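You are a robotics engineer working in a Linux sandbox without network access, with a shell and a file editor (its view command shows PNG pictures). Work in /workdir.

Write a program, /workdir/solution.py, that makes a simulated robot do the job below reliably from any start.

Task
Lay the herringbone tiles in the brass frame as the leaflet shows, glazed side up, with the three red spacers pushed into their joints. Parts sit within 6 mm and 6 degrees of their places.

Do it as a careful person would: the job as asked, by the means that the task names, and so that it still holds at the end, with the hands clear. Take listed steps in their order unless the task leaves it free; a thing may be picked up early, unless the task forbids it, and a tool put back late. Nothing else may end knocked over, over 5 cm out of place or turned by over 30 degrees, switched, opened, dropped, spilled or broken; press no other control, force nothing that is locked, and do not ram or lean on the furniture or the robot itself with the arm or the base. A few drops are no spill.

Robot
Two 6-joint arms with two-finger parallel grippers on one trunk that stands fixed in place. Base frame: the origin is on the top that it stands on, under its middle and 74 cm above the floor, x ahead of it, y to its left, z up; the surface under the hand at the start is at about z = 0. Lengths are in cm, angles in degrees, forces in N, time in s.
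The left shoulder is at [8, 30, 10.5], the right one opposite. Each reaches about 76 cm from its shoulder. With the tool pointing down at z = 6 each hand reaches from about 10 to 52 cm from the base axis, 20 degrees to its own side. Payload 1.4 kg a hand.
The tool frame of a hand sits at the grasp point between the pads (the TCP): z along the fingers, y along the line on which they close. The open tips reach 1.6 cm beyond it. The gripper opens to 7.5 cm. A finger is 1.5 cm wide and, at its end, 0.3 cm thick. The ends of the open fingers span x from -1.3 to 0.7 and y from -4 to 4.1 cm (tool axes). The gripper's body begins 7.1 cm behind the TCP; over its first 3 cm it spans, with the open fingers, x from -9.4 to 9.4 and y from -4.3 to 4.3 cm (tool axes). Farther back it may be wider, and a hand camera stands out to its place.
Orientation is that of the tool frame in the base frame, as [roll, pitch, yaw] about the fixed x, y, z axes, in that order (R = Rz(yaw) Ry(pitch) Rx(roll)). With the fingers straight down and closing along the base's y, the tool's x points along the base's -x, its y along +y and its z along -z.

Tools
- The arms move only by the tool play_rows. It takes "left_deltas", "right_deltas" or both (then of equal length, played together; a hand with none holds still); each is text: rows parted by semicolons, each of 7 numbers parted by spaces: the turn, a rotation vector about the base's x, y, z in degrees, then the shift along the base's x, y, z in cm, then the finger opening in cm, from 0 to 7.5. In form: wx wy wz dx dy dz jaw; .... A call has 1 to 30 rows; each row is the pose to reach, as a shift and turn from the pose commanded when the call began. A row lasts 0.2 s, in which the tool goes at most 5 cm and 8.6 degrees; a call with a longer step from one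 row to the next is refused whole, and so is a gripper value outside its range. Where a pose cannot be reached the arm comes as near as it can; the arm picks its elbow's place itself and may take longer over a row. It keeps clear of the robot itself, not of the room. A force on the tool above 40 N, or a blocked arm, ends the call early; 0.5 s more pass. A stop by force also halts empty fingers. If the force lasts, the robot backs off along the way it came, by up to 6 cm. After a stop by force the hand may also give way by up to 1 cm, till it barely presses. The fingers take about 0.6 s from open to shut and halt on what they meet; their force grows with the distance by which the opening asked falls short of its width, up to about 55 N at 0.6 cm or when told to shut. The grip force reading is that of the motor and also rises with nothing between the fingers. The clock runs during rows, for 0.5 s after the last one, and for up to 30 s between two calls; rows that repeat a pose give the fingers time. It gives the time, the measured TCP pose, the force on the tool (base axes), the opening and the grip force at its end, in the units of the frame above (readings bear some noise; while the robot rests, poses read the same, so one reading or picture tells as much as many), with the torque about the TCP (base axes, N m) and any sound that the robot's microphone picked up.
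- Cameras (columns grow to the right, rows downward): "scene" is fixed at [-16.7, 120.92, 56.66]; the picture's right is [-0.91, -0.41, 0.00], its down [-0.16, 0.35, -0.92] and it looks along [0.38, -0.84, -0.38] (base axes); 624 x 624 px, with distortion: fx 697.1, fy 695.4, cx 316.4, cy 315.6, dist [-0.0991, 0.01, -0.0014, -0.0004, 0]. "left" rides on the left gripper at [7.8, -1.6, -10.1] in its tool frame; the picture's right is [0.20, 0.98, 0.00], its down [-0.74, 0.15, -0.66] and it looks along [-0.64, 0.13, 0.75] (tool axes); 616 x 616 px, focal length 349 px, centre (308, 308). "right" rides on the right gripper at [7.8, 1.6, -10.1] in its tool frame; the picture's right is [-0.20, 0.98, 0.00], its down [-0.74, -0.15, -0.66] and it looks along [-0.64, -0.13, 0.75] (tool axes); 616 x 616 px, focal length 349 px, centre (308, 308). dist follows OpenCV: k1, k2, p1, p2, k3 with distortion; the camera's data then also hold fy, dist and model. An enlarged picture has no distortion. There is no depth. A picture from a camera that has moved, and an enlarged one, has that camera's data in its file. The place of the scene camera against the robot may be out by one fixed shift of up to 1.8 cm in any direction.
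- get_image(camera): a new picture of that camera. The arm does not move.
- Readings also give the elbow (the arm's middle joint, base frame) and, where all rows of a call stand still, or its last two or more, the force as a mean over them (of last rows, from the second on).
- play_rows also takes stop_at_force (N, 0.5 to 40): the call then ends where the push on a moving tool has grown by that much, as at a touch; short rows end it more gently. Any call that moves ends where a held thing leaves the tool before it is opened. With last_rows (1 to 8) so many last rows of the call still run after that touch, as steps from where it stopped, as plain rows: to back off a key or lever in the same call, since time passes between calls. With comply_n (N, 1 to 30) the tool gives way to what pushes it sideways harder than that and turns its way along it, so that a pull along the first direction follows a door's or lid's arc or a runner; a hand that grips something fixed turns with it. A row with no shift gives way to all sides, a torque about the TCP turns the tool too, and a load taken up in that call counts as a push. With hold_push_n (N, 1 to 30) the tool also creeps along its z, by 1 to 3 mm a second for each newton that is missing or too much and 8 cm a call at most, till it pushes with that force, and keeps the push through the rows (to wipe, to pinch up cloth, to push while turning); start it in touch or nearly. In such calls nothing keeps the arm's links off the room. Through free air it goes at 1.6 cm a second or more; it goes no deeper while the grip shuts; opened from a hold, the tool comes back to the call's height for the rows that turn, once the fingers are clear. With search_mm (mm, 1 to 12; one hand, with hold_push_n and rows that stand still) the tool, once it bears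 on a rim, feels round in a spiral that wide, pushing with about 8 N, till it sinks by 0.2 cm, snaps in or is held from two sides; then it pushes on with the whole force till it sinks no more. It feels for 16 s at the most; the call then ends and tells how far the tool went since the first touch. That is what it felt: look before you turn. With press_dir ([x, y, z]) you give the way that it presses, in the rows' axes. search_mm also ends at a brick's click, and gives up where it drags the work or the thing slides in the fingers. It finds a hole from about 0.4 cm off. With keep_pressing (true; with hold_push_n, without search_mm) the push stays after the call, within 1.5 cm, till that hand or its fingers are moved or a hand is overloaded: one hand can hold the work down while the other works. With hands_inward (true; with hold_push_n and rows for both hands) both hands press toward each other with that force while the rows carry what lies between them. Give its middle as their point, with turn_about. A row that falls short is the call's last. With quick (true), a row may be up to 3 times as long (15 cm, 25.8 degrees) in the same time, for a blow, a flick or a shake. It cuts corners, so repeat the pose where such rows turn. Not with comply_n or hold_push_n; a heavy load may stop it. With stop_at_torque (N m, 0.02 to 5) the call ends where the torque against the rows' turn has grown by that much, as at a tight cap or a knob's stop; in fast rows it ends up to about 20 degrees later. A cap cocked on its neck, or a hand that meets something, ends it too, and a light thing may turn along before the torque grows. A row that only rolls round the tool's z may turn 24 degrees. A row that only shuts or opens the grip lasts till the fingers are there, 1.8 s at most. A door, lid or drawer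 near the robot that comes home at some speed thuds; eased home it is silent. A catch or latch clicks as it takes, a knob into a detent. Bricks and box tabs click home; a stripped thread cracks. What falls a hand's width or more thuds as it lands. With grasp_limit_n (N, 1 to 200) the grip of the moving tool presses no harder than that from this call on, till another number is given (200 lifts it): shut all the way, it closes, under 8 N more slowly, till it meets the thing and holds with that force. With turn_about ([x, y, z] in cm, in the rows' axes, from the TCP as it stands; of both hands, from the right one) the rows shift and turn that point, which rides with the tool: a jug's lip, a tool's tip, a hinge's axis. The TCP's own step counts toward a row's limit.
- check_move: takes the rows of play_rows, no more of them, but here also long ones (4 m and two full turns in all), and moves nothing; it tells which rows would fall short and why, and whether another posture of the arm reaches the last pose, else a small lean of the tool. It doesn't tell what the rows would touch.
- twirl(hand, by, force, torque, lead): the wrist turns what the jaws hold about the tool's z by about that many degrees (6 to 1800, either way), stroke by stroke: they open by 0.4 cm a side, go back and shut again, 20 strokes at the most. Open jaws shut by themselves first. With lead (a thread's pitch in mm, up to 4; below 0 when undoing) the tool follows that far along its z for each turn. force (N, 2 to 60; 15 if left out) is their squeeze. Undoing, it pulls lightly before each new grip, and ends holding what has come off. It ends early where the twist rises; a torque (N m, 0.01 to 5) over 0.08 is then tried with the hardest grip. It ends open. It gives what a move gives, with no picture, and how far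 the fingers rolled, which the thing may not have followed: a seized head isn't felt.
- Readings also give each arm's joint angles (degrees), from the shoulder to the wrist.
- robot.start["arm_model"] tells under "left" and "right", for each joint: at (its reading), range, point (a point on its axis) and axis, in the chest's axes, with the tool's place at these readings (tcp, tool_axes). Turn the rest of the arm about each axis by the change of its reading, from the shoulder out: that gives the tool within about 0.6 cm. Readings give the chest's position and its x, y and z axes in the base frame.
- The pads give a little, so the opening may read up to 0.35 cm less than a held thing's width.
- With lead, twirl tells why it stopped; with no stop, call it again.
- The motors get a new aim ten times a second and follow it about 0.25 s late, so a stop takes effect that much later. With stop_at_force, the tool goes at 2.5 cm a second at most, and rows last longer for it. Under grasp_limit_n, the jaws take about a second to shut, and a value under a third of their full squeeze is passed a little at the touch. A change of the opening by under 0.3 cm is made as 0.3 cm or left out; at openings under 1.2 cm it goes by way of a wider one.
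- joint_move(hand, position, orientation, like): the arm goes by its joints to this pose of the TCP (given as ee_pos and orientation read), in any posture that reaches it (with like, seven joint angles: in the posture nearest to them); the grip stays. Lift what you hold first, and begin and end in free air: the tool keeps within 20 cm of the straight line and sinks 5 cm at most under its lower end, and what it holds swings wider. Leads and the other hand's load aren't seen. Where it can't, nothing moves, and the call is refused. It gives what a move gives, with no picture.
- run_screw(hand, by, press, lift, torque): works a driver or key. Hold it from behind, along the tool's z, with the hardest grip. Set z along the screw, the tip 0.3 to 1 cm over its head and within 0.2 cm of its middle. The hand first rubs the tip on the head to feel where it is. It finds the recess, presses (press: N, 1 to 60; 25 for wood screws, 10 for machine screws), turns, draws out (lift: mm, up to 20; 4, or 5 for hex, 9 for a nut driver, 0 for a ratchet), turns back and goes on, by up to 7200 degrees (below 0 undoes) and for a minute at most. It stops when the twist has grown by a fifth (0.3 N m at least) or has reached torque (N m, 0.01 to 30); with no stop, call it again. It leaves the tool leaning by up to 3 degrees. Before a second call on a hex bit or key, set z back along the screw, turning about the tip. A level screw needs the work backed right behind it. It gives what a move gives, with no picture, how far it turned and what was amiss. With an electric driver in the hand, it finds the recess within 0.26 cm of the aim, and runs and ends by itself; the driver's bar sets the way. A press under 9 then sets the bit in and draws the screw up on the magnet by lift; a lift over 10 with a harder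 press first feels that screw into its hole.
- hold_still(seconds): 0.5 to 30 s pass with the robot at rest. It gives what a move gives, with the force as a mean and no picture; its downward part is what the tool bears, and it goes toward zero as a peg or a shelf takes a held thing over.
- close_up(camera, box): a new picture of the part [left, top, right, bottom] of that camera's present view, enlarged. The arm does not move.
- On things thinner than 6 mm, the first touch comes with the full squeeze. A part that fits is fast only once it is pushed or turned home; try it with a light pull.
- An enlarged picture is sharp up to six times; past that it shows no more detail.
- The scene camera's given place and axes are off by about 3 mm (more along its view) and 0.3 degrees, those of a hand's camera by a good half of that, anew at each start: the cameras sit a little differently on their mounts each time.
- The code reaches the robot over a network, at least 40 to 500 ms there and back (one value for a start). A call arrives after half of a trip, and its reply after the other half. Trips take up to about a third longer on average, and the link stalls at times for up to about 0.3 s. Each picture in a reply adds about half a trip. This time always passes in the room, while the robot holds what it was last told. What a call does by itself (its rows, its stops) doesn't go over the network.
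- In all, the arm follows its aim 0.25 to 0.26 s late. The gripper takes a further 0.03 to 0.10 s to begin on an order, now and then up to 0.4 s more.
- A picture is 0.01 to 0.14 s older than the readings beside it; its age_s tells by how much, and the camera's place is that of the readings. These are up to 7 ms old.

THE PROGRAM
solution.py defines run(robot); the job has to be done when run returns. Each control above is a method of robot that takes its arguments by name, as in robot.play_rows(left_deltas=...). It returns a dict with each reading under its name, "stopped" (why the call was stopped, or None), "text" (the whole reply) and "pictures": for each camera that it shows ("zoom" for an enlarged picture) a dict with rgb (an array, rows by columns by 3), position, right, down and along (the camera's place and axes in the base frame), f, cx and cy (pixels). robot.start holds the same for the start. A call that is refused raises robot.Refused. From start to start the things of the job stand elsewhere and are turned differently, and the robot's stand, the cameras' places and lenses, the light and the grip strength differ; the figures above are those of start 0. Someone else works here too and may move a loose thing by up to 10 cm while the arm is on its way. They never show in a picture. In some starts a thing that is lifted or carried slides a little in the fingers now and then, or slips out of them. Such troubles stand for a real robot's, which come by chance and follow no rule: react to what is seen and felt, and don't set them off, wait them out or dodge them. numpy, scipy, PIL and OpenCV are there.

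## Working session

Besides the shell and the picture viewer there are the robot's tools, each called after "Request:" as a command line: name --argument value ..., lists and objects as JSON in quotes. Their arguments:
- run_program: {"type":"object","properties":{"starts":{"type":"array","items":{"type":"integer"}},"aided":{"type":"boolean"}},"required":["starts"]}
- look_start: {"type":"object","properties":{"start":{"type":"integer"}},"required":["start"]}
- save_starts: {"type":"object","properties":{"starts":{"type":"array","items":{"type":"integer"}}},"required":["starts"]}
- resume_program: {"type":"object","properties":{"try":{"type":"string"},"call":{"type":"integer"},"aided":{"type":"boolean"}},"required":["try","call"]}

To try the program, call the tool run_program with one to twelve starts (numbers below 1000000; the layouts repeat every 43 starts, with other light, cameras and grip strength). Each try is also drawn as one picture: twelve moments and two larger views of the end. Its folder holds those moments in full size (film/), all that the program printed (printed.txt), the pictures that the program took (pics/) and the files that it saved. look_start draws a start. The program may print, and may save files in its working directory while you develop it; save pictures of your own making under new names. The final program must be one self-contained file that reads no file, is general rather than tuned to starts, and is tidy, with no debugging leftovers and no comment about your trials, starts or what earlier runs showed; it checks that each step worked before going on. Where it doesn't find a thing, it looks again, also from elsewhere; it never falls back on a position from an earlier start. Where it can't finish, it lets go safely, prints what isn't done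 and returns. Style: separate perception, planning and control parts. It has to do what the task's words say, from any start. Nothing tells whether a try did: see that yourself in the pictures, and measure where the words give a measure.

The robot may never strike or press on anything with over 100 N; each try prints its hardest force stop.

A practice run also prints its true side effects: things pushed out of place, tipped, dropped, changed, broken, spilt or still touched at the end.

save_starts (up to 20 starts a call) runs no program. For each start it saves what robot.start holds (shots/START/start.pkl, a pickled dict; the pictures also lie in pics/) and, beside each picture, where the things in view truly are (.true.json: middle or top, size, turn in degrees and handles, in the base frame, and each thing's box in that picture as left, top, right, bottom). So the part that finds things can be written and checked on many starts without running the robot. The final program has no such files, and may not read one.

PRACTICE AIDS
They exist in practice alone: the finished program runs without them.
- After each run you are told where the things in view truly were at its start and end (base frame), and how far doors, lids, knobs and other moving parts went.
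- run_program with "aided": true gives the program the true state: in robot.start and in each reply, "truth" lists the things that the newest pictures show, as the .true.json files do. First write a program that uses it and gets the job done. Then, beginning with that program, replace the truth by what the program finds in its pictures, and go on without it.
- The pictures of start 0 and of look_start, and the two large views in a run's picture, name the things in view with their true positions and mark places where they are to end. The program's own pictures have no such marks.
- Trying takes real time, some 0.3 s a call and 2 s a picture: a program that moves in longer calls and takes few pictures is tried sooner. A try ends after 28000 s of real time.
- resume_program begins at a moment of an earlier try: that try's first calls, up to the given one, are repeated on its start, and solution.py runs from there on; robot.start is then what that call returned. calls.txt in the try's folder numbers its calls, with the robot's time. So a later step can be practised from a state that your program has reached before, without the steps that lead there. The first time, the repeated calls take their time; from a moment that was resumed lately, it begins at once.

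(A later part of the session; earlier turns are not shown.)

```bash
cd /workdir; wc -l src/*.py; cat src/pa_job.py
```

```text
    42 src/p0_head.py
   308 src/p1_geometry.py
   552 src/p2_pictures.py
   239 src/p3_shapes.py
    85 src/p4_belief.py
   403 src/p5_world.py
   193 src/p6_clearance.py
   474 src/p7_transfers.py
   228 src/p8_control.py
   309 src/p9_hands.py
   368 src/pa_job.py
  3201 total

# ======================================================================================
# The job
# ======================================================================================

# Azimuth, radius, height, yaw, lean and finger opening of the survey's viewpoints.
SURVEY = [(0, 29, 16, 0, 0, WIDE_OPEN), (-20, 24, 22, -30, 20, 0.3), (-40, 24, 22, -30, 20, 0.3),
          (-80, 14, 19, 30, 20, 0.3), (-100, 10, 16, -30, 20, 0.3), (-30, 12, 13, 0, 0, 0.3),
          (0, 14, 19, 30, 20, WIDE_OPEN), (20, 24, 22, 0, 20, WIDE_OPEN), (40, 18, 22, 0, 20, WIDE_OPEN),
          (*PARK, 0.3)]


class Scout:
    """Looking: the first survey, a closer look at a thing, and the search for missing ones."""

    def __init__(self, rig, hands):
        self.rig, self.hands, self.world = rig, hands, rig.world
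        self.surveys = 0

    def survey(self):
        """Maps the table from a round of viewpoints; a later round looks from a little aside."""
        def visit(arm, stop):
            with suppress(Setback):
                arm.follow(sweep(arm.side, arm.q, joint_angles(arm.side, polar_pose(arm.side, *stop[:5]))), stop[5])

        aside = np.array([8, 0, 1, 12, 0, 0]) * (0, 1, -1)[self.surveys % 3]
        stops = [SURVEY[0]] + [stop + aside for stop in SURVEY[1:-1]] + [SURVEY[-1]]
        if not self.surveys:
            for stop in (stops[0], stops[-1]):
                visit(self.rig.arms["right"], stop)
        self.surveys += 1
        pictures = []
        for arm in self.rig.arms.values():
            for stop in stops:
                visit(arm, stop)
                pictures.append(self.rig.picture(arm))
            arm.optics.calibrate(pictures[-len(stops):])
            arm.parked = True
        if not self.world.survey(pictures):
            raise Setback("the brass frame doesn't show")

    def go_to_view(self, points, eyes):
        """Takes an arm to where it sees some points, away from the camera places in eyes."""
        favourite = next((side for side, arm in self.rig.arms.items() if not arm.parked), None)
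        for side, pose in itertools.islice(viewpoints(self.rig.rooms(), points, eyes, favourite), 4):
            arm = self.rig.arms[side]
            if self.rig.way_to(arm, pose) is not None:
                eyes.append((pose @ arm.optics.mount).p)
                self.rig.travel(arm, pose, WIDE_OPEN)
                return arm
        return None

    def look_at(self, thing):
        """Measures a thing from up to a few viewpoints; it leaves the map if that fails."""
        eyes = []
        while len(eyes) < 3 and thing in self.world.things:
            points = (thing.pose.apply(thing.face(0)) if isinstance(thing, Tile)
                      else thing.middle + grid(*[[-1.3, 1.3]] * 3))
            arm = self.go_to_view(points, eyes)
            if arm is None:
                break
            if self.hands.inspect(arm, thing):
                return
        if thing in self.world.things:
            self.world.lose(thing, thing.middle)
            if eyes and isinstance(thing, Spacer) and not heights(self.world.board, thing.middle):
                self.world.decoys.append(thing.middle)
        raise Setback(f"the {thing} doesn't show where it was")

    def check(self, arm, thing):
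        """Measures a thing, if possible from where an arm is."""
        if not self.hands.inspect(arm, thing):
            self.look_at(thing)

    def search(self, reach=np.inf):
        """Looks at one more part of the table, near the last loss; tells whether one was left."""
        world = self.world
        for box in world.fixtures + ROBOT_BOXES:
            world.unseen &= box.distance(TABLE_CELLS) > 1.5
        start = world.frame.pose.p if world.lost_at is None else world.lost_at
        left = np.flatnonzero(world.unseen & (norm((TABLE_CELLS - start)[:, :2]) < reach))
        if not len(left):
            return False
        cells = TABLE_CELLS[left]
        around = norm(cells[:, None] - cells) < 7
        chosen = around[np.argmin(norm(cells - start) - 0.7 * around.sum(1))]
        world.unseen[left[chosen]] = False
        if arm := self.go_to_view(cells[chosen], []):
            self.rig.look(arm)
        note("search", cells[chosen].mean(0), arm and arm.side, world.unseen.sum())  #DEV
        return True

    def review(self, things):
        """Measures the parts of the panel anew."""
        eyes, unseen = [], list(things)
        while len(eyes) < 2 and (arm := self.go_to_view(np.array([thing.middle for thing in things]), eyes)):
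            seen = self.rig.look(arm)[1]
            unseen = [thing for thing in unseen if thing not in seen
                      or (isinstance(thing, Spacer) and not self.hands.inspect(arm, thing))]
            if not unseen:
                break
        for thing in unseen:
            self.look_at(thing)


class Job:
    """Decides from the map what is to be done next, till the panel is complete."""
    MOST_STEPS, MOST_SETBACKS, MOST_IDLE_MOVES, MOST_SURVEYS, MOST_SEARCHES, MOST_NUDGES = 300, 45, 36, 3, 3, 5
    # The cost of a transfer from which on it is better to slide the tile to a handier place first.
    AWKWARD = 18

    def __init__(self, robot):
        self.world = World()
        self.rig = Rig(robot, self.world)
        self.hands = Hands(self.rig)
        self.scout = Scout(self.rig, self.hands)
        self.panel = Panel(self.world)
        self.nudges, self.dead_ends = Counter(), []
        self.searches, self.reviewed, self.trouble = 1, False, None
        self.fewest_empty, self.idle_moves = np.inf, 0

    def run(self):
        setbacks = 0
        for _ in range(self.MOST_STEPS):
            self.rig.aim = None
            try:
                if not self.step():
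                    break
            except Setback as setback:
                note("SETBACK", setback)  #DEV
                self.trouble, self.reviewed, setbacks = setback, False, setbacks + 1
                self.world.failures += [self.rig.aim] if self.rig.aim else []
                self.recover()
                if setbacks > self.MOST_SETBACKS:
                    break
        self.stand_clear()
        print(self.report())

    def step(self):
        """Does the next thing that the panel needs; tells whether there was anything to do."""
        world, panel = self.world, self.panel
        if not world.surveyed:
            if self.scout.surveys >= self.MOST_SURVEYS:
                return False
            self.scout.survey()
            return True
        panel.take_stock()
        places, reviewed, self.reviewed = panel.empty(SLOTS + JUNCTIONS), self.reviewed, False
        if len(places) < self.fewest_empty:
            self.fewest_empty, self.idle_moves = len(places), 0
        if self.idle_moves > self.MOST_IDLE_MOVES:
            self.trouble = "the parts are being moved about without progress"
            return False
        if holding := [arm for arm in self.rig.arms.values() if arm.held]:
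            self.put_away(holding[0])
        elif too_few(world.things) and world.lost_at is not None and self.scout.search(reach=15):
            pass
        elif nudge := self.next_nudge(places):
            self.nudge(*nudge)
        elif places:
            return self.fill(places[0])
        elif not reviewed:
            self.scout.review([thing for thing in world.things if thing not in self.loose()])
            self.reviewed = True
        else:
            return False
        return True

    def recover(self):
        """Gets the hands off the table after a setback, and notes what has left their grip."""
        for arm in [arm for arm in self.rig.arms.values() if not arm.parked]:
            with suppress(Setback):
                arm.ease_off()
            with suppress(Setback):
                if arm.held:
                    arm.set_jaw(0.0)
                if arm.held and not self.hands.fits(arm.gap, arm.held, arm.hold):
                    self.hands.abandon(arm)
            with suppress(Setback):
                if arm.tool.p[2] < 7:
                    self.hands.withdraw(arm)

    def stand_clear(self):
        """Empties the hands and takes them away from the work."""
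        for arm in self.rig.arms.values():
            with suppress(Setback):
                if arm.held:
                    self.put_away(arm)
            with suppress(Setback):
                if arm.held:
                    self.hands.lower_and_leave(arm)
        for arm in self.rig.arms.values():
            with suppress(Setback):
                self.rig.park(arm)

    def report(self):
        if not self.world.surveyed:
            return "Not done: the brass frame wasn't found, so nothing is laid."
        self.panel.take_stock()
        gaps = [f"the {place.colour if isinstance(place, Slot) else 'spacer'}{' tile' * isinstance(place, Slot)}"
                f" at row {place.row}, column {place.column}" for place in self.panel.empty(SLOTS + JUNCTIONS)]
        if not gaps:
            return "Done: the ten tiles are laid and the three spacers are in their joints."
        return f"Not done: {'; '.join(gaps)}. Last trouble: {self.trouble}."

    def next_nudge(self, places):
        """A tile that lies crooked, has just missed its place or is in the next part's way; and its place."""
        panel = self.panel
        wanted = [(tile, tile.slot) for tile in self.world.tiles
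                  if tile.slot and panel.empty(SLOTS) and panel.crooked(tile)]
        for place in places[:1]:
            wanted += [(tile, place) for tile in self.world.tiles if not tile.slot and panel.near(tile, place, 2.0, 15)]
            wanted += [(tile, tile.slot) for tile in panel.hindrances(place)]
        return next(((tile, slot) for tile, slot in wanted if self.nudges[slot] < self.MOST_NUDGES), None)

    def nudge(self, tile, slot):
        self.nudges[slot] += 1
        goal = self.panel.goal_like(slot, tile.pose)
        target = tile.pose.nudged(tile.pose.step_to(goal) * [1, 1, 0, 0, 0, 1])
        slide = plan_slide(self.rig.rooms([tile]), tile, [target], [0.0])
        note("NUDGE", tile, self.panel.offset(tile, slot), tile.pose.step_to(goal), slide and slide.cost)  #DEV
        if slide:
            self.slide(tile, slide, lambda: self.panel.goal(slot), fine=True)
            self.world.failures += [self.rig.aim] * (self.nudges[slot] > 1)
        note("nudged", self.panel.offset(tile, slot))  #DEV

    def slide(self, tile, slide, goal, fine):
        """Carries out a slide, unless a last look shows that the tile has been moved."""
        arm, before = self.rig.arms[slide.side], tile.pose
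        self.idle_moves += 1
        self.rig.hover(arm, tile.pose @ slide.touch, slide.opening)
        if not self.hands.inspect(arm, tile):
            self.scout.look_at(tile)
            self.rig.hover(arm, tile.pose @ slide.touch, slide.opening)
        if norm(tile.pose.p - before.p) > 1.0:
            return
        aim = self.rig.aim
        if slide.opening == SLIDE_OPENING:
            self.hands.slide(arm, tile, slide.touch, goal, fine)
        else:
            self.hands.drag(arm, tile, slide.touch, slide.opening, slide.target.p - before.p)
        self.scout.check(arm, tile)
        note("slid", tile.pose.p - before.p, "of", slide.target.p - before.p, "turn", wrap(tile.pose.yaw - before.yaw, 90))  #DEV
        moved = norm(tile.aligned(before).apply(tile.face()) - before.apply(tile.face())).max()
        if moved < 0.4 * norm(slide.target.p - before.p):
            self.world.failures.append(aim)

    def loose(self):
        return [thing for thing in self.world.things if not (thing.slot if isinstance(thing, Tile) else thing.junction)]

    def place_for(self, thing):
        """The first empty place that a thing would suit."""
        places = [slot for slot in SLOTS if thing.like(slot)] if isinstance(thing, Tile) else JUNCTIONS
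        return (self.panel.empty(places) or places)[0]

    def fill(self, place):
        """Makes one move towards filling a place, clearing the frame of stray things first."""
        suited = [thing for thing in self.loose() if self.place_for(thing) == place]
        strays = [thing for thing in self.loose() if self.panel.over_frame(thing)]
        moves = ([(stray, stray in suited and len(strays) == 1)
                  for stray in sorted(strays, key=lambda thing: -thing.middle[2])]
                 or [(thing, True) for thing in sorted(suited, key=self.effort)])
        if not moves and not self.scout.search():
            self.trouble = f"not found: {', '.join(too_few(self.world.things))}"
            self.world.unseen[:], self.world.decoys = True, []
            self.searches += 1
        elif moves and not any(self.advance(*move) for move in moves):
            self.nudges.clear()
            self.panel.put_off[place] += 1
            self.scout.look_at(moves[0][0])
            raise Setback(f"there is no way to take the {moves[0][0]}")
        return self.searches <= self.MOST_SEARCHES

    def effort(self, thing):
        """How hard it looks to bring a thing to its place."""
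        doubt = 9 / thing.sightings + 10 * len(self.resting_on(thing))
        if isinstance(thing, Spacer) and not thing.measured:
            return doubt + 8 + norm(thing.middle - self.world.frame.pose.p) / 10
        plan = self.plan(thing, True)
        return doubt + (plan.cost if plan else 40)

    def resting_on(self, thing):
        """The loose things that lie on a tile or lean on it."""
        if isinstance(thing, Spacer):
            return []
        column = Box(thing.pose @ Pose([0, 0, 0.5]), thing.half + [0, 0, 1.05])
        gaps = {other: column.distance(other.pose.apply(other.hull)).min() for other in self.loose() if other is not thing}
        return [other for other, gap in gaps.items()
                if (gap < 0.15 and other.pose.p[2] > thing.pose.p[2] + 0.25 if isinstance(other, Tile)
                    else gap < (0.15 if other.measured else 0.6))]

    def plan(self, thing, final, inertia=1):
        goals = self.panel.goals(self.place_for(thing))
        return plan_transfer(self.world, self.rig.rooms([thing]), thing, Stance(self.rig.angles, inertia), goals, final)

    def advance(self, thing, final, helped=()):
        """Makes one move of a thing, or of another one that hinders it; tells whether there was one."""
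        def make_way(others):
            return any(self.advance(other, False, (*helped, thing)) for other in others if other not in helped)

        if isinstance(thing, Spacer) and not thing.measured:
            self.scout.look_at(thing)
            return True
        if (burdens := self.resting_on(thing)) and (make_way(burdens) or self.fetch(thing)):
            return True
        if plan := self.plan(thing, final):
            if plan.cost < self.AWKWARD or not self.fetch(thing):
                self.transfer(thing, plan, final)
            return True
        distances = {other: norm(other.middle - thing.middle) for other in self.loose() if other not in [thing, *burdens]}
        near = [other for other in sorted(distances, key=distances.get) if distances[other] < 14 and len(helped) < 2]
        return self.fetch(thing) or make_way(near)

    def fetch(self, thing):
        """Slides a tile to where it is easier to take; tells whether there was a way to."""
        if isinstance(thing, Spacer):
            return False
        self.dead_ends.append(thing.pose)
        if slide := plan_fetch(self.rig.rooms([thing]), thing, self.dead_ends):
            note("FETCH", thing, thing.pose.p, slide.target.p, slide.opening, slide.cost, (thing.pose @ slide.touch).R[:, 2])  #DEV
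            self.slide(thing, slide, lambda: Pose(slide.target.p, thing.pose.R), fine=False)
        return bool(slide)

    def transfer(self, thing, plan, final):
        """Takes a thing up, after a last look from above it, and carries out the plan for it."""
        for inertia in (1, 3, 12, 40):
            arm, burdens = self.rig.arms[plan.hold.side], self.resting_on(thing)
            self.rig.hover(arm, thing.pose @ plan.hold.grasp, plan.hold.opening)
            self.scout.check(arm, thing)
            if len(self.resting_on(thing)) > len(burdens) or not (plan := self.plan(thing, final, inertia)):
                return
            note("plan", thing, thing.pose.p, round(thing.pose.tilt), plan.hold.side, plan.hold[2:], plan.final, plan.target.p, round(plan.cost, 1))  #DEV
            shift, turn = arm.error((thing.pose @ plan.hold.grasp).raised(HOVER))
            if plan.hold.side == arm.side and norm(shift) < 2.5 and norm(turn) < 16:
                break
        else:
            raise Setback(f"the {thing} couldn't be approached")
        place = self.place_for(thing)
        self.idle_moves += 1
        if self.idle_moves > 5 and not plan.final:
            self.world.failures.append(self.rig.aim)
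        self.hands.pick(arm, thing, plan.hold)
        if plan.final:
            fit = self.hands.lay if isinstance(thing, Tile) else self.hands.insert
            fit(arm, plan.target, lambda: self.panel.goal_like(place, plan.target))
            del self.nudges[place]
        else:
            self.hands.set_aside(arm, plan.target)
        self.scout.check(arm, thing)
        note("PLACED" if plan.final else "STAGED", thing, self.panel.offset(thing, place) if plan.final else (thing.pose.p, thing.pose.tilt))  #DEV

    def put_away(self, arm):
        """Sets down a thing that is still in the hand after a setback."""
        thing = arm.held
        self.hands.look_holding(arm)
        holds = [arm.hold._replace(grasp=thing.pose.inverse) if arm.hold.opening == ROUGH_OPENING
                 else present_hold(arm.side, thing, arm.hold.opening)]
        plan = staged_transfer(self.world, self.rig.rooms(), thing, holds, self.panel.goals(self.place_for(thing)))
        if plan:
            self.hands.set_aside(arm, plan.target)
        else:
            self.hands.lower_and_leave(arm)
        self.scout.check(arm, thing)
        note("PUT AWAY", thing, thing.pose.p, thing.pose.tilt)  #DEV


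def run(robot):
    Job(robot).run()
```

```bash
cd /workdir; cat src/p5_world.py src/p4_belief.py
```

```text
# ======================================================================================
# Perception: the map of the table
# ======================================================================================

View = namedtuple("View", "picture tool camera")
ARROW_CORNERS = np.vstack([grid([10.6], [-2.9, 2.9], [BOARD_TOP]), grid([13.0], [-1.0, 1.0], [BOARD_TOP])])
TABLE_CELLS = grid(np.arange(-9, 67, 3.0), np.arange(-75, 76, 3.0), [1.0])
TABLE_CELLS = TABLE_CELLS[norm(np.abs(TABLE_CELLS[:, :2]) - shoulder("left")[:2]) < 64]


class World:
    """Everything that the pictures have shown so far."""
    SAME_TILE = 22.0

    def __init__(self):
        self.belief = Belief()
        self.frame = None
        self.fixtures, self.spacers, self.decoys = [], [], []
        self.table = None
        self.surveyed = False
        self.unseen = np.ones(len(TABLE_CELLS), bool)
        self.lost_at = None
        self.failures, self.guard_stops = [], 0

    @property
    def tiles(self):
        return [body for body in self.belief.bodies if isinstance(body, Tile)]

    @property
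    def things(self):
        return self.tiles + self.spacers

    def obstacles(self, without=()):
        things = [thing for thing in self.belief.bodies + self.spacers if thing not in without]
        return self.fixtures + [box for thing in things for box in thing.boxes()]

    @property
    def floor(self):
        """The low fixed things on which a part may lie."""
        boxes = self.fixtures + (self.frame.boxes() if self.frame else [])
        return [box for box in boxes if box.corners[:, 2].max() < 4]

    @property
    def board(self):
        return self.frame.boxes()[-1:] if self.frame else []

    def ground(self, point):
        """The height of whatever a spacer would stand on at a place."""
        return heights(self.floor + [box for tile in self.tiles for box in tile.boxes()], point)

    def take_off(self, thing):
        if thing in self.spacers:
            self.spacers.remove(thing)
        elif thing in self.tiles:
            self.belief.remove(thing)

    def lose(self, thing, point):
        """Notes that a thing is no longer where it was, but likely near a point."""
        self.take_off(thing)
        self.lost_at = point
        self.unseen |= norm(TABLE_CELLS[:, :2] - point[:2]) < 15

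    def put_on(self, thing, doubt=(0.5, 5.0)):
        """Enters a thing that has been let go at its pose, give or take a shift and a turn."""
        if isinstance(thing, Spacer):
            self.spacers.append(thing)
            return
        thing.pose = flat_pose(*thing.pose.p[:2], TILE_THICK + heights(self.board, thing.pose.p), thing.pose.yaw)
        thing.settled = False
        for neighbour in self.tiles:
            self.belief.loosen(neighbour, spread(0.05, 0.5, 0, 0) * (norm(neighbour.pose.p - thing.pose.p) < 11))
        self.belief.add(thing, spread(*doubt))

    def disturb(self, thing, doubt=(0.5, 5.0)):
        """Notes that a thing has been touched."""
        if thing in self.spacers:
            thing.measured = False
        elif thing in self.tiles:
            self.take_off(thing)
            self.put_on(thing, doubt)

    def survey(self, pictures):
        """Builds the map from pictures of the whole table; tells whether the frame is in it."""
        self.belief, self.frame, self.fixtures, self.spacers = Belief(), None, [], []
        for picture in pictures:
            self.digest(picture)
        if not self.find_large_things([self.predict(picture) for picture in pictures]):
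            return False
        self.belief = Belief(self.belief.calibration)
        self.belief.add(self.frame, spread(2.0, 3.0))
        for picture in pictures + pictures:
            self.digest(picture)
        self.find_large_things([self.predict(picture) for picture in pictures])
        corners = np.vstack([box.corners for box in self.obstacles(self.spacers)] + [np.zeros((1, 3))])
        self.table = cv2.convexHull(corners[:, :2].astype(np.float32))
        for tile in self.tiles:
            self.belief.loosen(tile, spread(0.1, 1.0, 0, 0))
        self.surveyed = True
        return True

    def find_large_things(self, views):
        if self.frame is None:
            pose, score = find_large_thing(views, FRAME_LOOK, [])
            if score < 0.35:
                return False
            turns = [pose @ Pose(R=about_z(yaw)) for yaw in (0.0, 90.0, -90.0, 180.0)]
            self.frame = Frame(max(turns, key=lambda turned: sum(red_at(view, turned.apply(ARROW)) for view in views)))
        known = self.frame.boxes(margin=0.3) + [box for tile in self.tiles if tile.sightings > 1 for box in tile.boxes()]
        self.fixtures = []
        for look, boxes, least in ((LEAFLET_LOOK, LEAFLET_BOXES, 0.4), (CARTON_LOOK, CARTON_BOXES, 0.4),
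                                   (RACK_LOOK, RACK_BOXES, 0.18)):
            pose, score = find_large_thing(views, look, known + self.fixtures,
                                           self.frame.pose.p if look is RACK_LOOK else None)
            if score > least:
                self.fixtures += [Box(pose @ box.pose, box.half) for box in boxes]
        return True

    def predict(self, picture):
        return view_of(picture, self.belief.calibration[picture.side].true_pose(picture.q))

    def digest(self, picture, held=None):
        """Brings the map up to date with a picture; gives its view and the things seen in it."""
        guess = self.predict(picture)
        carried = held.boxes(guess.tool @ held.pose, 0.15) if held else []
        blockers = self.fixtures + carried
        bodies = self.belief.bodies
        near = [body for body, doubt in zip(bodies, self.belief.doubts(picture.side, picture.q, bodies))
                if (doubt < 1.3 or body is self.frame) and in_sight(guess, body)]
        steps, fitted, pinned, result = self.fit(guess, [body for body in near if body.settled], {}, blockers)
        view = view_of(picture, guess.tool.nudged(steps.get(None, np.zeros(6))))
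        fresh = [tile for tile in near if not tile.settled and self.bring_to_rest(view, tile, fitted, blockers)]
        astray = [tile for tile in near if tile not in fitted + fresh + [self.frame] and not stays(view, tile, blockers)]
        wanted = too_few([tile for tile in self.tiles if tile not in astray] + [held])
        new = self.discover(view, fitted + fresh, steps, blockers, wanted)
        if fresh + new:
            steps, fitted, pinned, result = self.fit(guess, fitted + fresh + new, steps, blockers)
        view = view_of(picture, guess.tool.nudged(steps.get(None, np.zeros(6))))
        before = self.frame.pose if self.frame else None
        if result:
            self.belief.absorb(*result)
        for tile in new:
            if tile not in fitted:
                self.belief.remove(tile)
        twins = self.merge_twins(fitted, [tile for tile in new if tile in fitted])
        fitted, seen = ([twins.get(body, body) for body in group] for group in (fitted, pinned))
        for body in seen:
            body.sightings, body.misses, body.settled = body.sightings + 1, 0, True
        self.forget_missing(view, [body for body in near if body not in fitted], fitted, blockers)
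        if self.frame:
            self.note_coverage(view, blockers)
            self.drift(self.frame.pose @ before.inverse)
            seen += self.note_spacers(view, held.boxes(view.tool @ held.pose, 0.4) if held else [])
        return view, seen

    def note_coverage(self, view, blockers):
        around = TABLE_CELLS[:, None] + grid([-3.5, 0, 3.5], [-3.5, 0, 3.5], [0])
        pixels, depth = view.camera.project(around)
        shown = (sample(view.picture.clear.astype(np.uint8), pixels, 0) * (depth > 2)).all(1)
        for box in blockers:
            shown &= ~box.hides(view.camera.pose.p, TABLE_CELLS + UP)
        self.unseen &= ~(shown & plain_view(view.camera, TABLE_CELLS))

    def drift(self, move):
        """Keeps the things outside the filter in their places relative to the frame."""
        for thing in self.fixtures + self.spacers:
            thing.pose = move @ thing.pose

    def fit(self, view, bodies, steps, blockers):
        """Fits bodies to a picture.

        Gives their steps, those that it agrees with, those that it pins down and the filter's update.
        """
        picture = view.picture
        while bodies:
            link, covariance = self.belief.relate(picture.side, picture.q, bodies)
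            start = np.concatenate([steps.get(part, np.zeros(6)) for part in [None] + bodies])
            fit = fit_edges(picture, view.tool, bodies, covariance, start, REACHES, picture.clear, blockers)
            found = dict(zip([None] + bodies, fit.step.reshape(-1, 6)))
            camera = picture.camera(view.tool.nudged(found[None]))
            verdicts = {body: body.judge(support, picture, camera, body.pose.nudged(found[body]), blockers)
                        for body, support in zip(bodies, fit.support)}
            if all(verdict.agrees for verdict in verdicts.values()):
                pinned = [body for body in bodies if verdicts[body].pinned]
                return found, bodies, pinned, (link, covariance, fit.step, fit.covariance)
            bodies = [body for body in bodies if verdicts[body].agrees]
        return {}, [], [], None

    def bring_to_rest(self, view, tile, seen, blockers):
        """Sets a new or touched tile to the way that it lies in a view; tells whether there is one."""
        twins = [old for old in self.tiles if old not in seen and old.like(tile)
                 and norm((old.pose.p - tile.pose.p)[:2]) < 2]
        supports = [box for other in self.tiles if other not in twins for box in other.boxes()]
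        pose = find_rest(view, tile, self.board, supports + self.floor[:-1], blockers,
                         not any(old.slot for old in twins if old is not tile))
        if pose is not None:
            tile.pose = pose
            self.belief.loosen(tile, spread(0.2, 1.0, 0.3, 3.0) * (pose.tilt > 1))
        return pose is not None

    def discover(self, view, seen, steps, blockers, wanted):
        """Adds the tiles that seem to lie where the picture has colour that nothing explains.

        In the frame, where neighbours can look like one tile, only the wanted kinds are sought.
        """
        picture, camera, colours = view.picture, view.camera, view.picture.colours
        explained = [box for body in seen if body is not self.frame
                     for box in body.boxes(body.pose.nudged(steps.get(body, np.zeros(6))), 0.1)]
        unknown = covered(view, explained + blockers) | ~picture.clear | grow(colours["red"], 2)
        board = covered(view, self.frame.boxes(margin=0.2) if self.frame else [])
        masks = {"teal": colours["teal"], "white": np.where(board, colours["bright"], colours["white"])}

        def face_level(pixel):
            return TILE_THICK + heights(self.board, camera.on_level(pixel, LAID_TOP))

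        new = []
        for colour, mask in masks.items():
            for tile in find_tiles(camera, colour, mask, unknown, face_level):
                raised = tile.pose.p[2] > TILE_THICK + 0.1
                if not on_table(tile.pose.p) or (raised and not (self.surveyed and str(tile) in wanted)):
                    continue
                if not plain_view(camera, tile.pose.p) and any(
                        old.sightings > 1 and not old.like(tile) and overlap(old, tile) for old in self.tiles):
                    continue
                if raised or wood_around(picture, camera, tile, unknown | board) > (0.3 if self.frame else 0.75):
                    self.belief.add(tile, spread(8.0, 30.0))
                    if not self.surveyed or (self.bring_to_rest(view, tile, seen + new, blockers) and not any(
                            old.slot and not old.like(tile) and overlap(tile, old) for old in self.tiles)):
                        new.append(tile)
                    else:
                        self.belief.remove(tile)
        return new

    def merge_twins(self, seen, new):
        """Joins newly found tiles with the known ones that they are; gives the known one for each."""
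        twins = {}
        while True:
            pairs = [(self.belief.surprise(old, tile), old, tile) for tile in new if tile not in twins
                     for old in self.tiles if old.like(tile) and old not in [*seen, *twins.values()]]
            surprise, old, tile = min(pairs, key=lambda pair: pair[0], default=(np.inf, None, None))
            if surprise > self.SAME_TILE:
                return twins
            self.belief.merge(old, tile)
            twins[tile] = old

    def forget_missing(self, view, unseen, seen, blockers):
        """Drops tiles from the map whose place the pictures show to be bare, or taken by another."""
        others = blockers + [box for body in seen for box in body.boxes()]
        for tile in [body for body in unseen if body is not self.frame and plain_view(view.camera, body.pose.p)]:
            shown, share = colour_share(view.picture, view.camera, tile, tile.pose, tile.colour, others)
            if shown > 0.5 and share < 0.4:
                bare = colour_share(view.picture, view.camera, tile, tile.pose, "wood", others)[1] > 0.5
                tile.misses += 3 if bare else 1
            if tile.misses >= 3:
                self.lose(tile, tile.pose.p)
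        for tile in [tile for tile in self.tiles if tile not in seen]:
            if any(overlap(tile, other) or (tile.like(other) and norm(tile.pose.p - other.pose.p) < 1.0)
                   for other in seen if other is not self.frame):
                self.belief.remove(tile)

    def arrow(self, view):
        mask = np.zeros(view.picture.raw.shape[:2], np.uint8)
        fill_hull(mask, view.camera, self.frame.pose.apply(ARROW_CORNERS))
        return grow(mask, 2)

    def note_spacers(self, view, carried):
        """Follows the red blobs that have a spacer's size; gives the spacers that show."""
        picture, camera = view.picture, view.camera
        unknown = ~picture.clear | covered(view, carried) | self.arrow(view)
        seen = []
        for blob in blobs(picture.colours["red"] & ~unknown, 14):
            centre = blob.mean(0)
            middle = camera.on_level(centre, 1.5 + self.ground(camera.on_level(centre, 2.6)))
            distance, depth = norm(middle - camera.pose.p), camera.project(middle)[1]
            area = len(blob) * depth ** 3 / distance / camera.f ** 2
            if not (1.5 < area < 11 and on_table(middle) and camera.elevation(middle) > 13):
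                continue
            if any(box.hides(camera.pose.p, middle) for box in self.fixtures) or any(
                    norm(decoy - middle) < 2.5 for decoy in self.decoys):
                continue
            misses = {spacer: norm(np.cross(spacer.middle - camera.pose.p, camera.rays(centre)))
                      for spacer in self.spacers if spacer not in seen and norm(spacer.middle - middle) < 5}
            spacer = min(misses, key=misses.get, default=None)
            if spacer is None or misses[spacer] > 1.9:
                spacer = Spacer(Pose(middle - Spacer.MIDDLE))
                self.spacers.append(spacer)
            spacer.sighted(middle, min(area, 5.0) ** 2 / distance ** 4)
            seen.append(spacer)
        for spacer in [spacer for spacer in self.spacers if spacer not in seen]:
            if self.shows_empty(view, spacer.middle, unknown):
                self.lose(spacer, spacer.middle)
        return seen

    def shows_empty(self, view, middle, unknown):
        """Whether a place is in plain view with nothing red about it."""
        points = middle + grid(*[[-0.9, 0, 0.9]] * 3)
        pixels, depth = view.camera.project(points)
        return (depth.min() > 2 and depth.max() < 50 and view.camera.elevation(middle) > 20
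                and sample((~unknown).astype(np.uint8), pixels, 0).all()
                and not any(box.hides(view.camera.pose.p, middle + UP * 0.5) for box in self.fixtures)
                and sample(view.picture.colours["red"].astype(np.uint8), pixels, 0).mean() < 0.1)

    def measure_spacer(self, spacer, view):
        """Finds a resting spacer's full pose in an enlarged view; tells whether it is one."""
        sight = SpacerSight(view.picture, view.camera, spacer.middle, ~view.picture.clear | self.arrow(view))
        if not sight.shown:
            return False
        cost, pose = sight.refine(spacer.pose, 10) if spacer.turn_known else (np.inf, None)
        if cost > Spacer.GOOD_FIT:
            cost, pose = sight.search()
        if cost > Spacer.FAIR_FIT or not -0.8 < pose.apply(spacer.hull)[:, 2].min() < 3.2:
            return False
        spacer.pose, spacer.measured, spacer.turn_known = pose, True, len(sight.mark) > 10
        return True


def view_of(picture, tool):
    return View(picture, tool, picture.camera(tool))


def covered(view, boxes):
    """The part of a view that some boxes take up."""
    mask = np.zeros(view.picture.raw.shape[:2], np.uint8)
    for box in boxes:
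        fill_hull(mask, view.camera, box.corners)
    return mask > 0


def red_at(view, point):
    pixels, depth = view.camera.project(point + grid([-0.6, 0, 0.6], [-0.6, 0, 0.6], [0]))
    return (sample(view.picture.colours["red"].astype(np.uint8), pixels, 0) * (depth > 2)).mean()


def on_table(point):
    """Whether a place lies in the work area that the two arms share out."""
    return -12 < point[0] < 75 and abs(point[1]) < 82


def plain_view(camera, point):
    """Whether a place is seen near and steeply enough that glare doesn't change its colour."""
    return (camera.elevation(point) > 27) & (norm(point - camera.pose.p) < 50)


def stays(view, tile, blockers):
    """Whether a tile whose edges don't show may be taken to lie where it lay."""
    shown, share = colour_share(view.picture, view.camera, tile, tile.pose, tile.colour, blockers)
    return tile.settled and (shown < 0.3 or (bool(tile.slot) and share > 0.85))


def too_few(things):
    """The kinds of parts of which there are too few among some things."""
    parts = [str(Tile(slot.colour, slot.long, None)) for slot in SLOTS] + ["spacer"] * len(JUNCTIONS)
    return sorted(Counter(parts) - Counter(map(str, things)))


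def overlap(tile, other):
    return (other.boxes()[0].distance(tile.pose.apply(tile.face() - UP * TILE_THICK / 2)) < -0.3).any()


def in_sight(view, body):
    pixels, depth = view.camera.project(body.pose.apply(body.edges().points[::4]))
    inside = (depth > 2) & (pixels > 0).all(1) & (pixels < len(view.picture.raw)).all(1)
    return inside.sum() > 3 and view.camera.elevation(body.pose.p) > 14 and norm(body.pose.p - view.camera.pose.p) < 75


def wood_around(picture, camera, tile, unknown):
    """The share of bare table among what shows around a tile."""
    border = tile.edges()
    pixels = camera.project(tile.pose.apply(border.points + 1.6 * border.outward - UP * TILE_THICK))[0]
    shown = sample((~unknown).astype(np.uint8), pixels, 0) > 0
    return sample(picture.colours["wood"].astype(np.uint8), pixels[shown], 0).mean() if shown.any() else 0.0


def measure_held_tile(picture, tile):
    """Finds how a tile sits between the fingers; its pose is in the tool's axes."""
    covariance = np.diag(np.r_[[1e-3] * 6, 0.6, 0.08, 0.3, 1.5, 6.0, 1.5] ** 2)
    starts = np.vstack([[[0, 0, 0], [0.4, -0.15, -9], [-0.4, 0.15, 9]], grid([0, -1, 1], [0, 0.5], [-10, 10, -22, 22, 0])])
    best_share, best_step = 0.65, None
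    for k, ((x, z, pitch), reaches) in enumerate(itertools.product(starts, ((0.19, 0.19, 0.1), (0.6, 0.3, 0.16, 0.1)))):
        fit = fit_edges(picture, Pose(), [tile], covariance, np.r_[np.zeros(6), x, 0, z, 0, pitch, 0], reaches, True)
        moved = norm(fit.step[6:9]) > 0.2 or abs(fit.step[10]) > 3
        share = fit.support[0].share * (fit.support[0].sides.min() >= 4) - 0.055 * moved
        if share > best_share:
            best_share, best_step = share, fit.step[6:]
        if best_share > (0.88 if k < 5 else 0.74):
            break
    if best_step is not None:
        tile.pose = tile.pose.nudged(best_step)
    return best_step is not None


def measure_held_spacer(picture, spacer):
    """Finds how a spacer sits between the fingers, from an enlarged picture."""
    sight = SpacerSight(picture, picture.camera(Pose()), spacer.middle, picture.fingers)
    if not sight.shown:
        return False
    cost, pose = sight.refine(spacer.pose, 10, sure=(0.25, 10.0)) if spacer.turn_known else (np.inf, None)
    if cost > Spacer.GOOD_FIT:
        cost, pose = min((cost, pose), sight.search(), key=lambda rated: rated[0])
    if cost > Spacer.FAIR_FIT:
        return False
    spacer.pose, spacer.measured, spacer.turn_known = pose, True, len(sight.mark) > 10
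    return True
# ======================================================================================
# Perception: the joint estimate of the arms' errors and the things' poses
# ======================================================================================

def spread(shift, turn, height=0.01, tilt=0.05):
    """The variances of a pose that is mostly free to slide and turn on a level."""
    return np.array([shift, shift, height, tilt, tilt, turn]) ** 2


class Belief:
    """A Kalman filter over both arms' calibrations and the poses of the frame and the tiles."""
    WOBBLE = np.repeat([0.1, 0.25], 3) ** 2

    def __init__(self, calibration=None):
        self.calibration = calibration or {side: Calibration(side) for side in SIGN}
        self.bodies = []
        self.covariance = np.diag(np.tile(Calibration.SPREAD ** 2, 2))

    def rows(self, part):
        size = len(Calibration.SPREAD)
        if isinstance(part, str):
            return np.arange(size) + size * list(SIGN).index(part)
        return np.arange(6) + 2 * size + 6 * self.bodies.index(part)

    def add(self, body, variances):
        self.bodies.append(body)
        self.covariance = np.pad(self.covariance, (0, 6))
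        self.loosen(body, variances)

    def remove(self, body):
        rows = self.rows(body)
        self.covariance = np.delete(np.delete(self.covariance, rows, 0), rows, 1)
        self.bodies.remove(body)

    def loosen(self, part, variances):
        rows = self.rows(part)
        self.covariance[rows, rows] += variances

    def relate(self, side, q, bodies):
        """How the poses of a tool and some bodies depend on the state, and their covariance."""
        link = np.zeros((6 + 6 * len(bodies), len(self.covariance)))
        link[:6, self.rows(side)] = self.calibration[side].jacobian(q)
        for k, body in enumerate(bodies):
            link[6 * k + 6:6 * k + 12, self.rows(body)] = np.eye(6)
        covariance = link @ self.covariance @ link.T
        covariance[:6, :6] += np.diag(self.WOBBLE)
        return link, covariance

    def absorb(self, link, before, change, after):
        """Takes over a change of the linked values and of their covariance."""
        gain = self.covariance @ link.T @ np.linalg.inv(before)
        step = gain @ change
        self.covariance = self.covariance - gain @ (before - after) @ gain.T
        self.covariance = (self.covariance + self.covariance.T) / 2
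        for side, calibration in self.calibration.items():
            calibration.values = calibration.values + step[self.rows(side)]
        for body in self.bodies:
            body.pose = body.pose.nudged(step[self.rows(body)])

    def doubts(self, side, q, bodies):
        """How unsure each body's place is, in cm, as seen from a tool."""
        covariance, tool = self.relate(side, q, bodies)[1], self.calibration[side].true_pose(q)
        for k, body in enumerate(bodies):
            relative = np.zeros((3, len(covariance)))
            relative[:, :3], relative[:, 6 * k + 6:6 * k + 9] = -np.eye(3), np.eye(3)
            relative[:, 3:6] = np.radians(np.cross(np.eye(3), body.pose.p - tool.p))
            yield np.sqrt(np.trace(relative @ covariance @ relative.T))

    def difference(self, old, new):
        """The link, covariance and value of the difference between two tiles' poses."""
        link = np.zeros((6, len(self.covariance)))
        link[:, self.rows(new)], link[:, self.rows(old)] = np.eye(6), -np.eye(6)
        covariance = link @ self.covariance @ link.T + np.diag(spread(0.1, 1.0, 0.1, 1.0))
        return link, covariance, old.pose.step_to(new.aligned(old.pose))

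    def surprise(self, old, new):
        """How unlikely it is that two tiles are the same one."""
        _, covariance, difference = self.difference(old, new)
        return difference @ np.linalg.solve(covariance, difference)

    def merge(self, old, new):
        link, covariance, difference = self.difference(old, new)
        self.absorb(link, covariance, -difference, np.zeros((6, 6)))
        self.remove(new)
```

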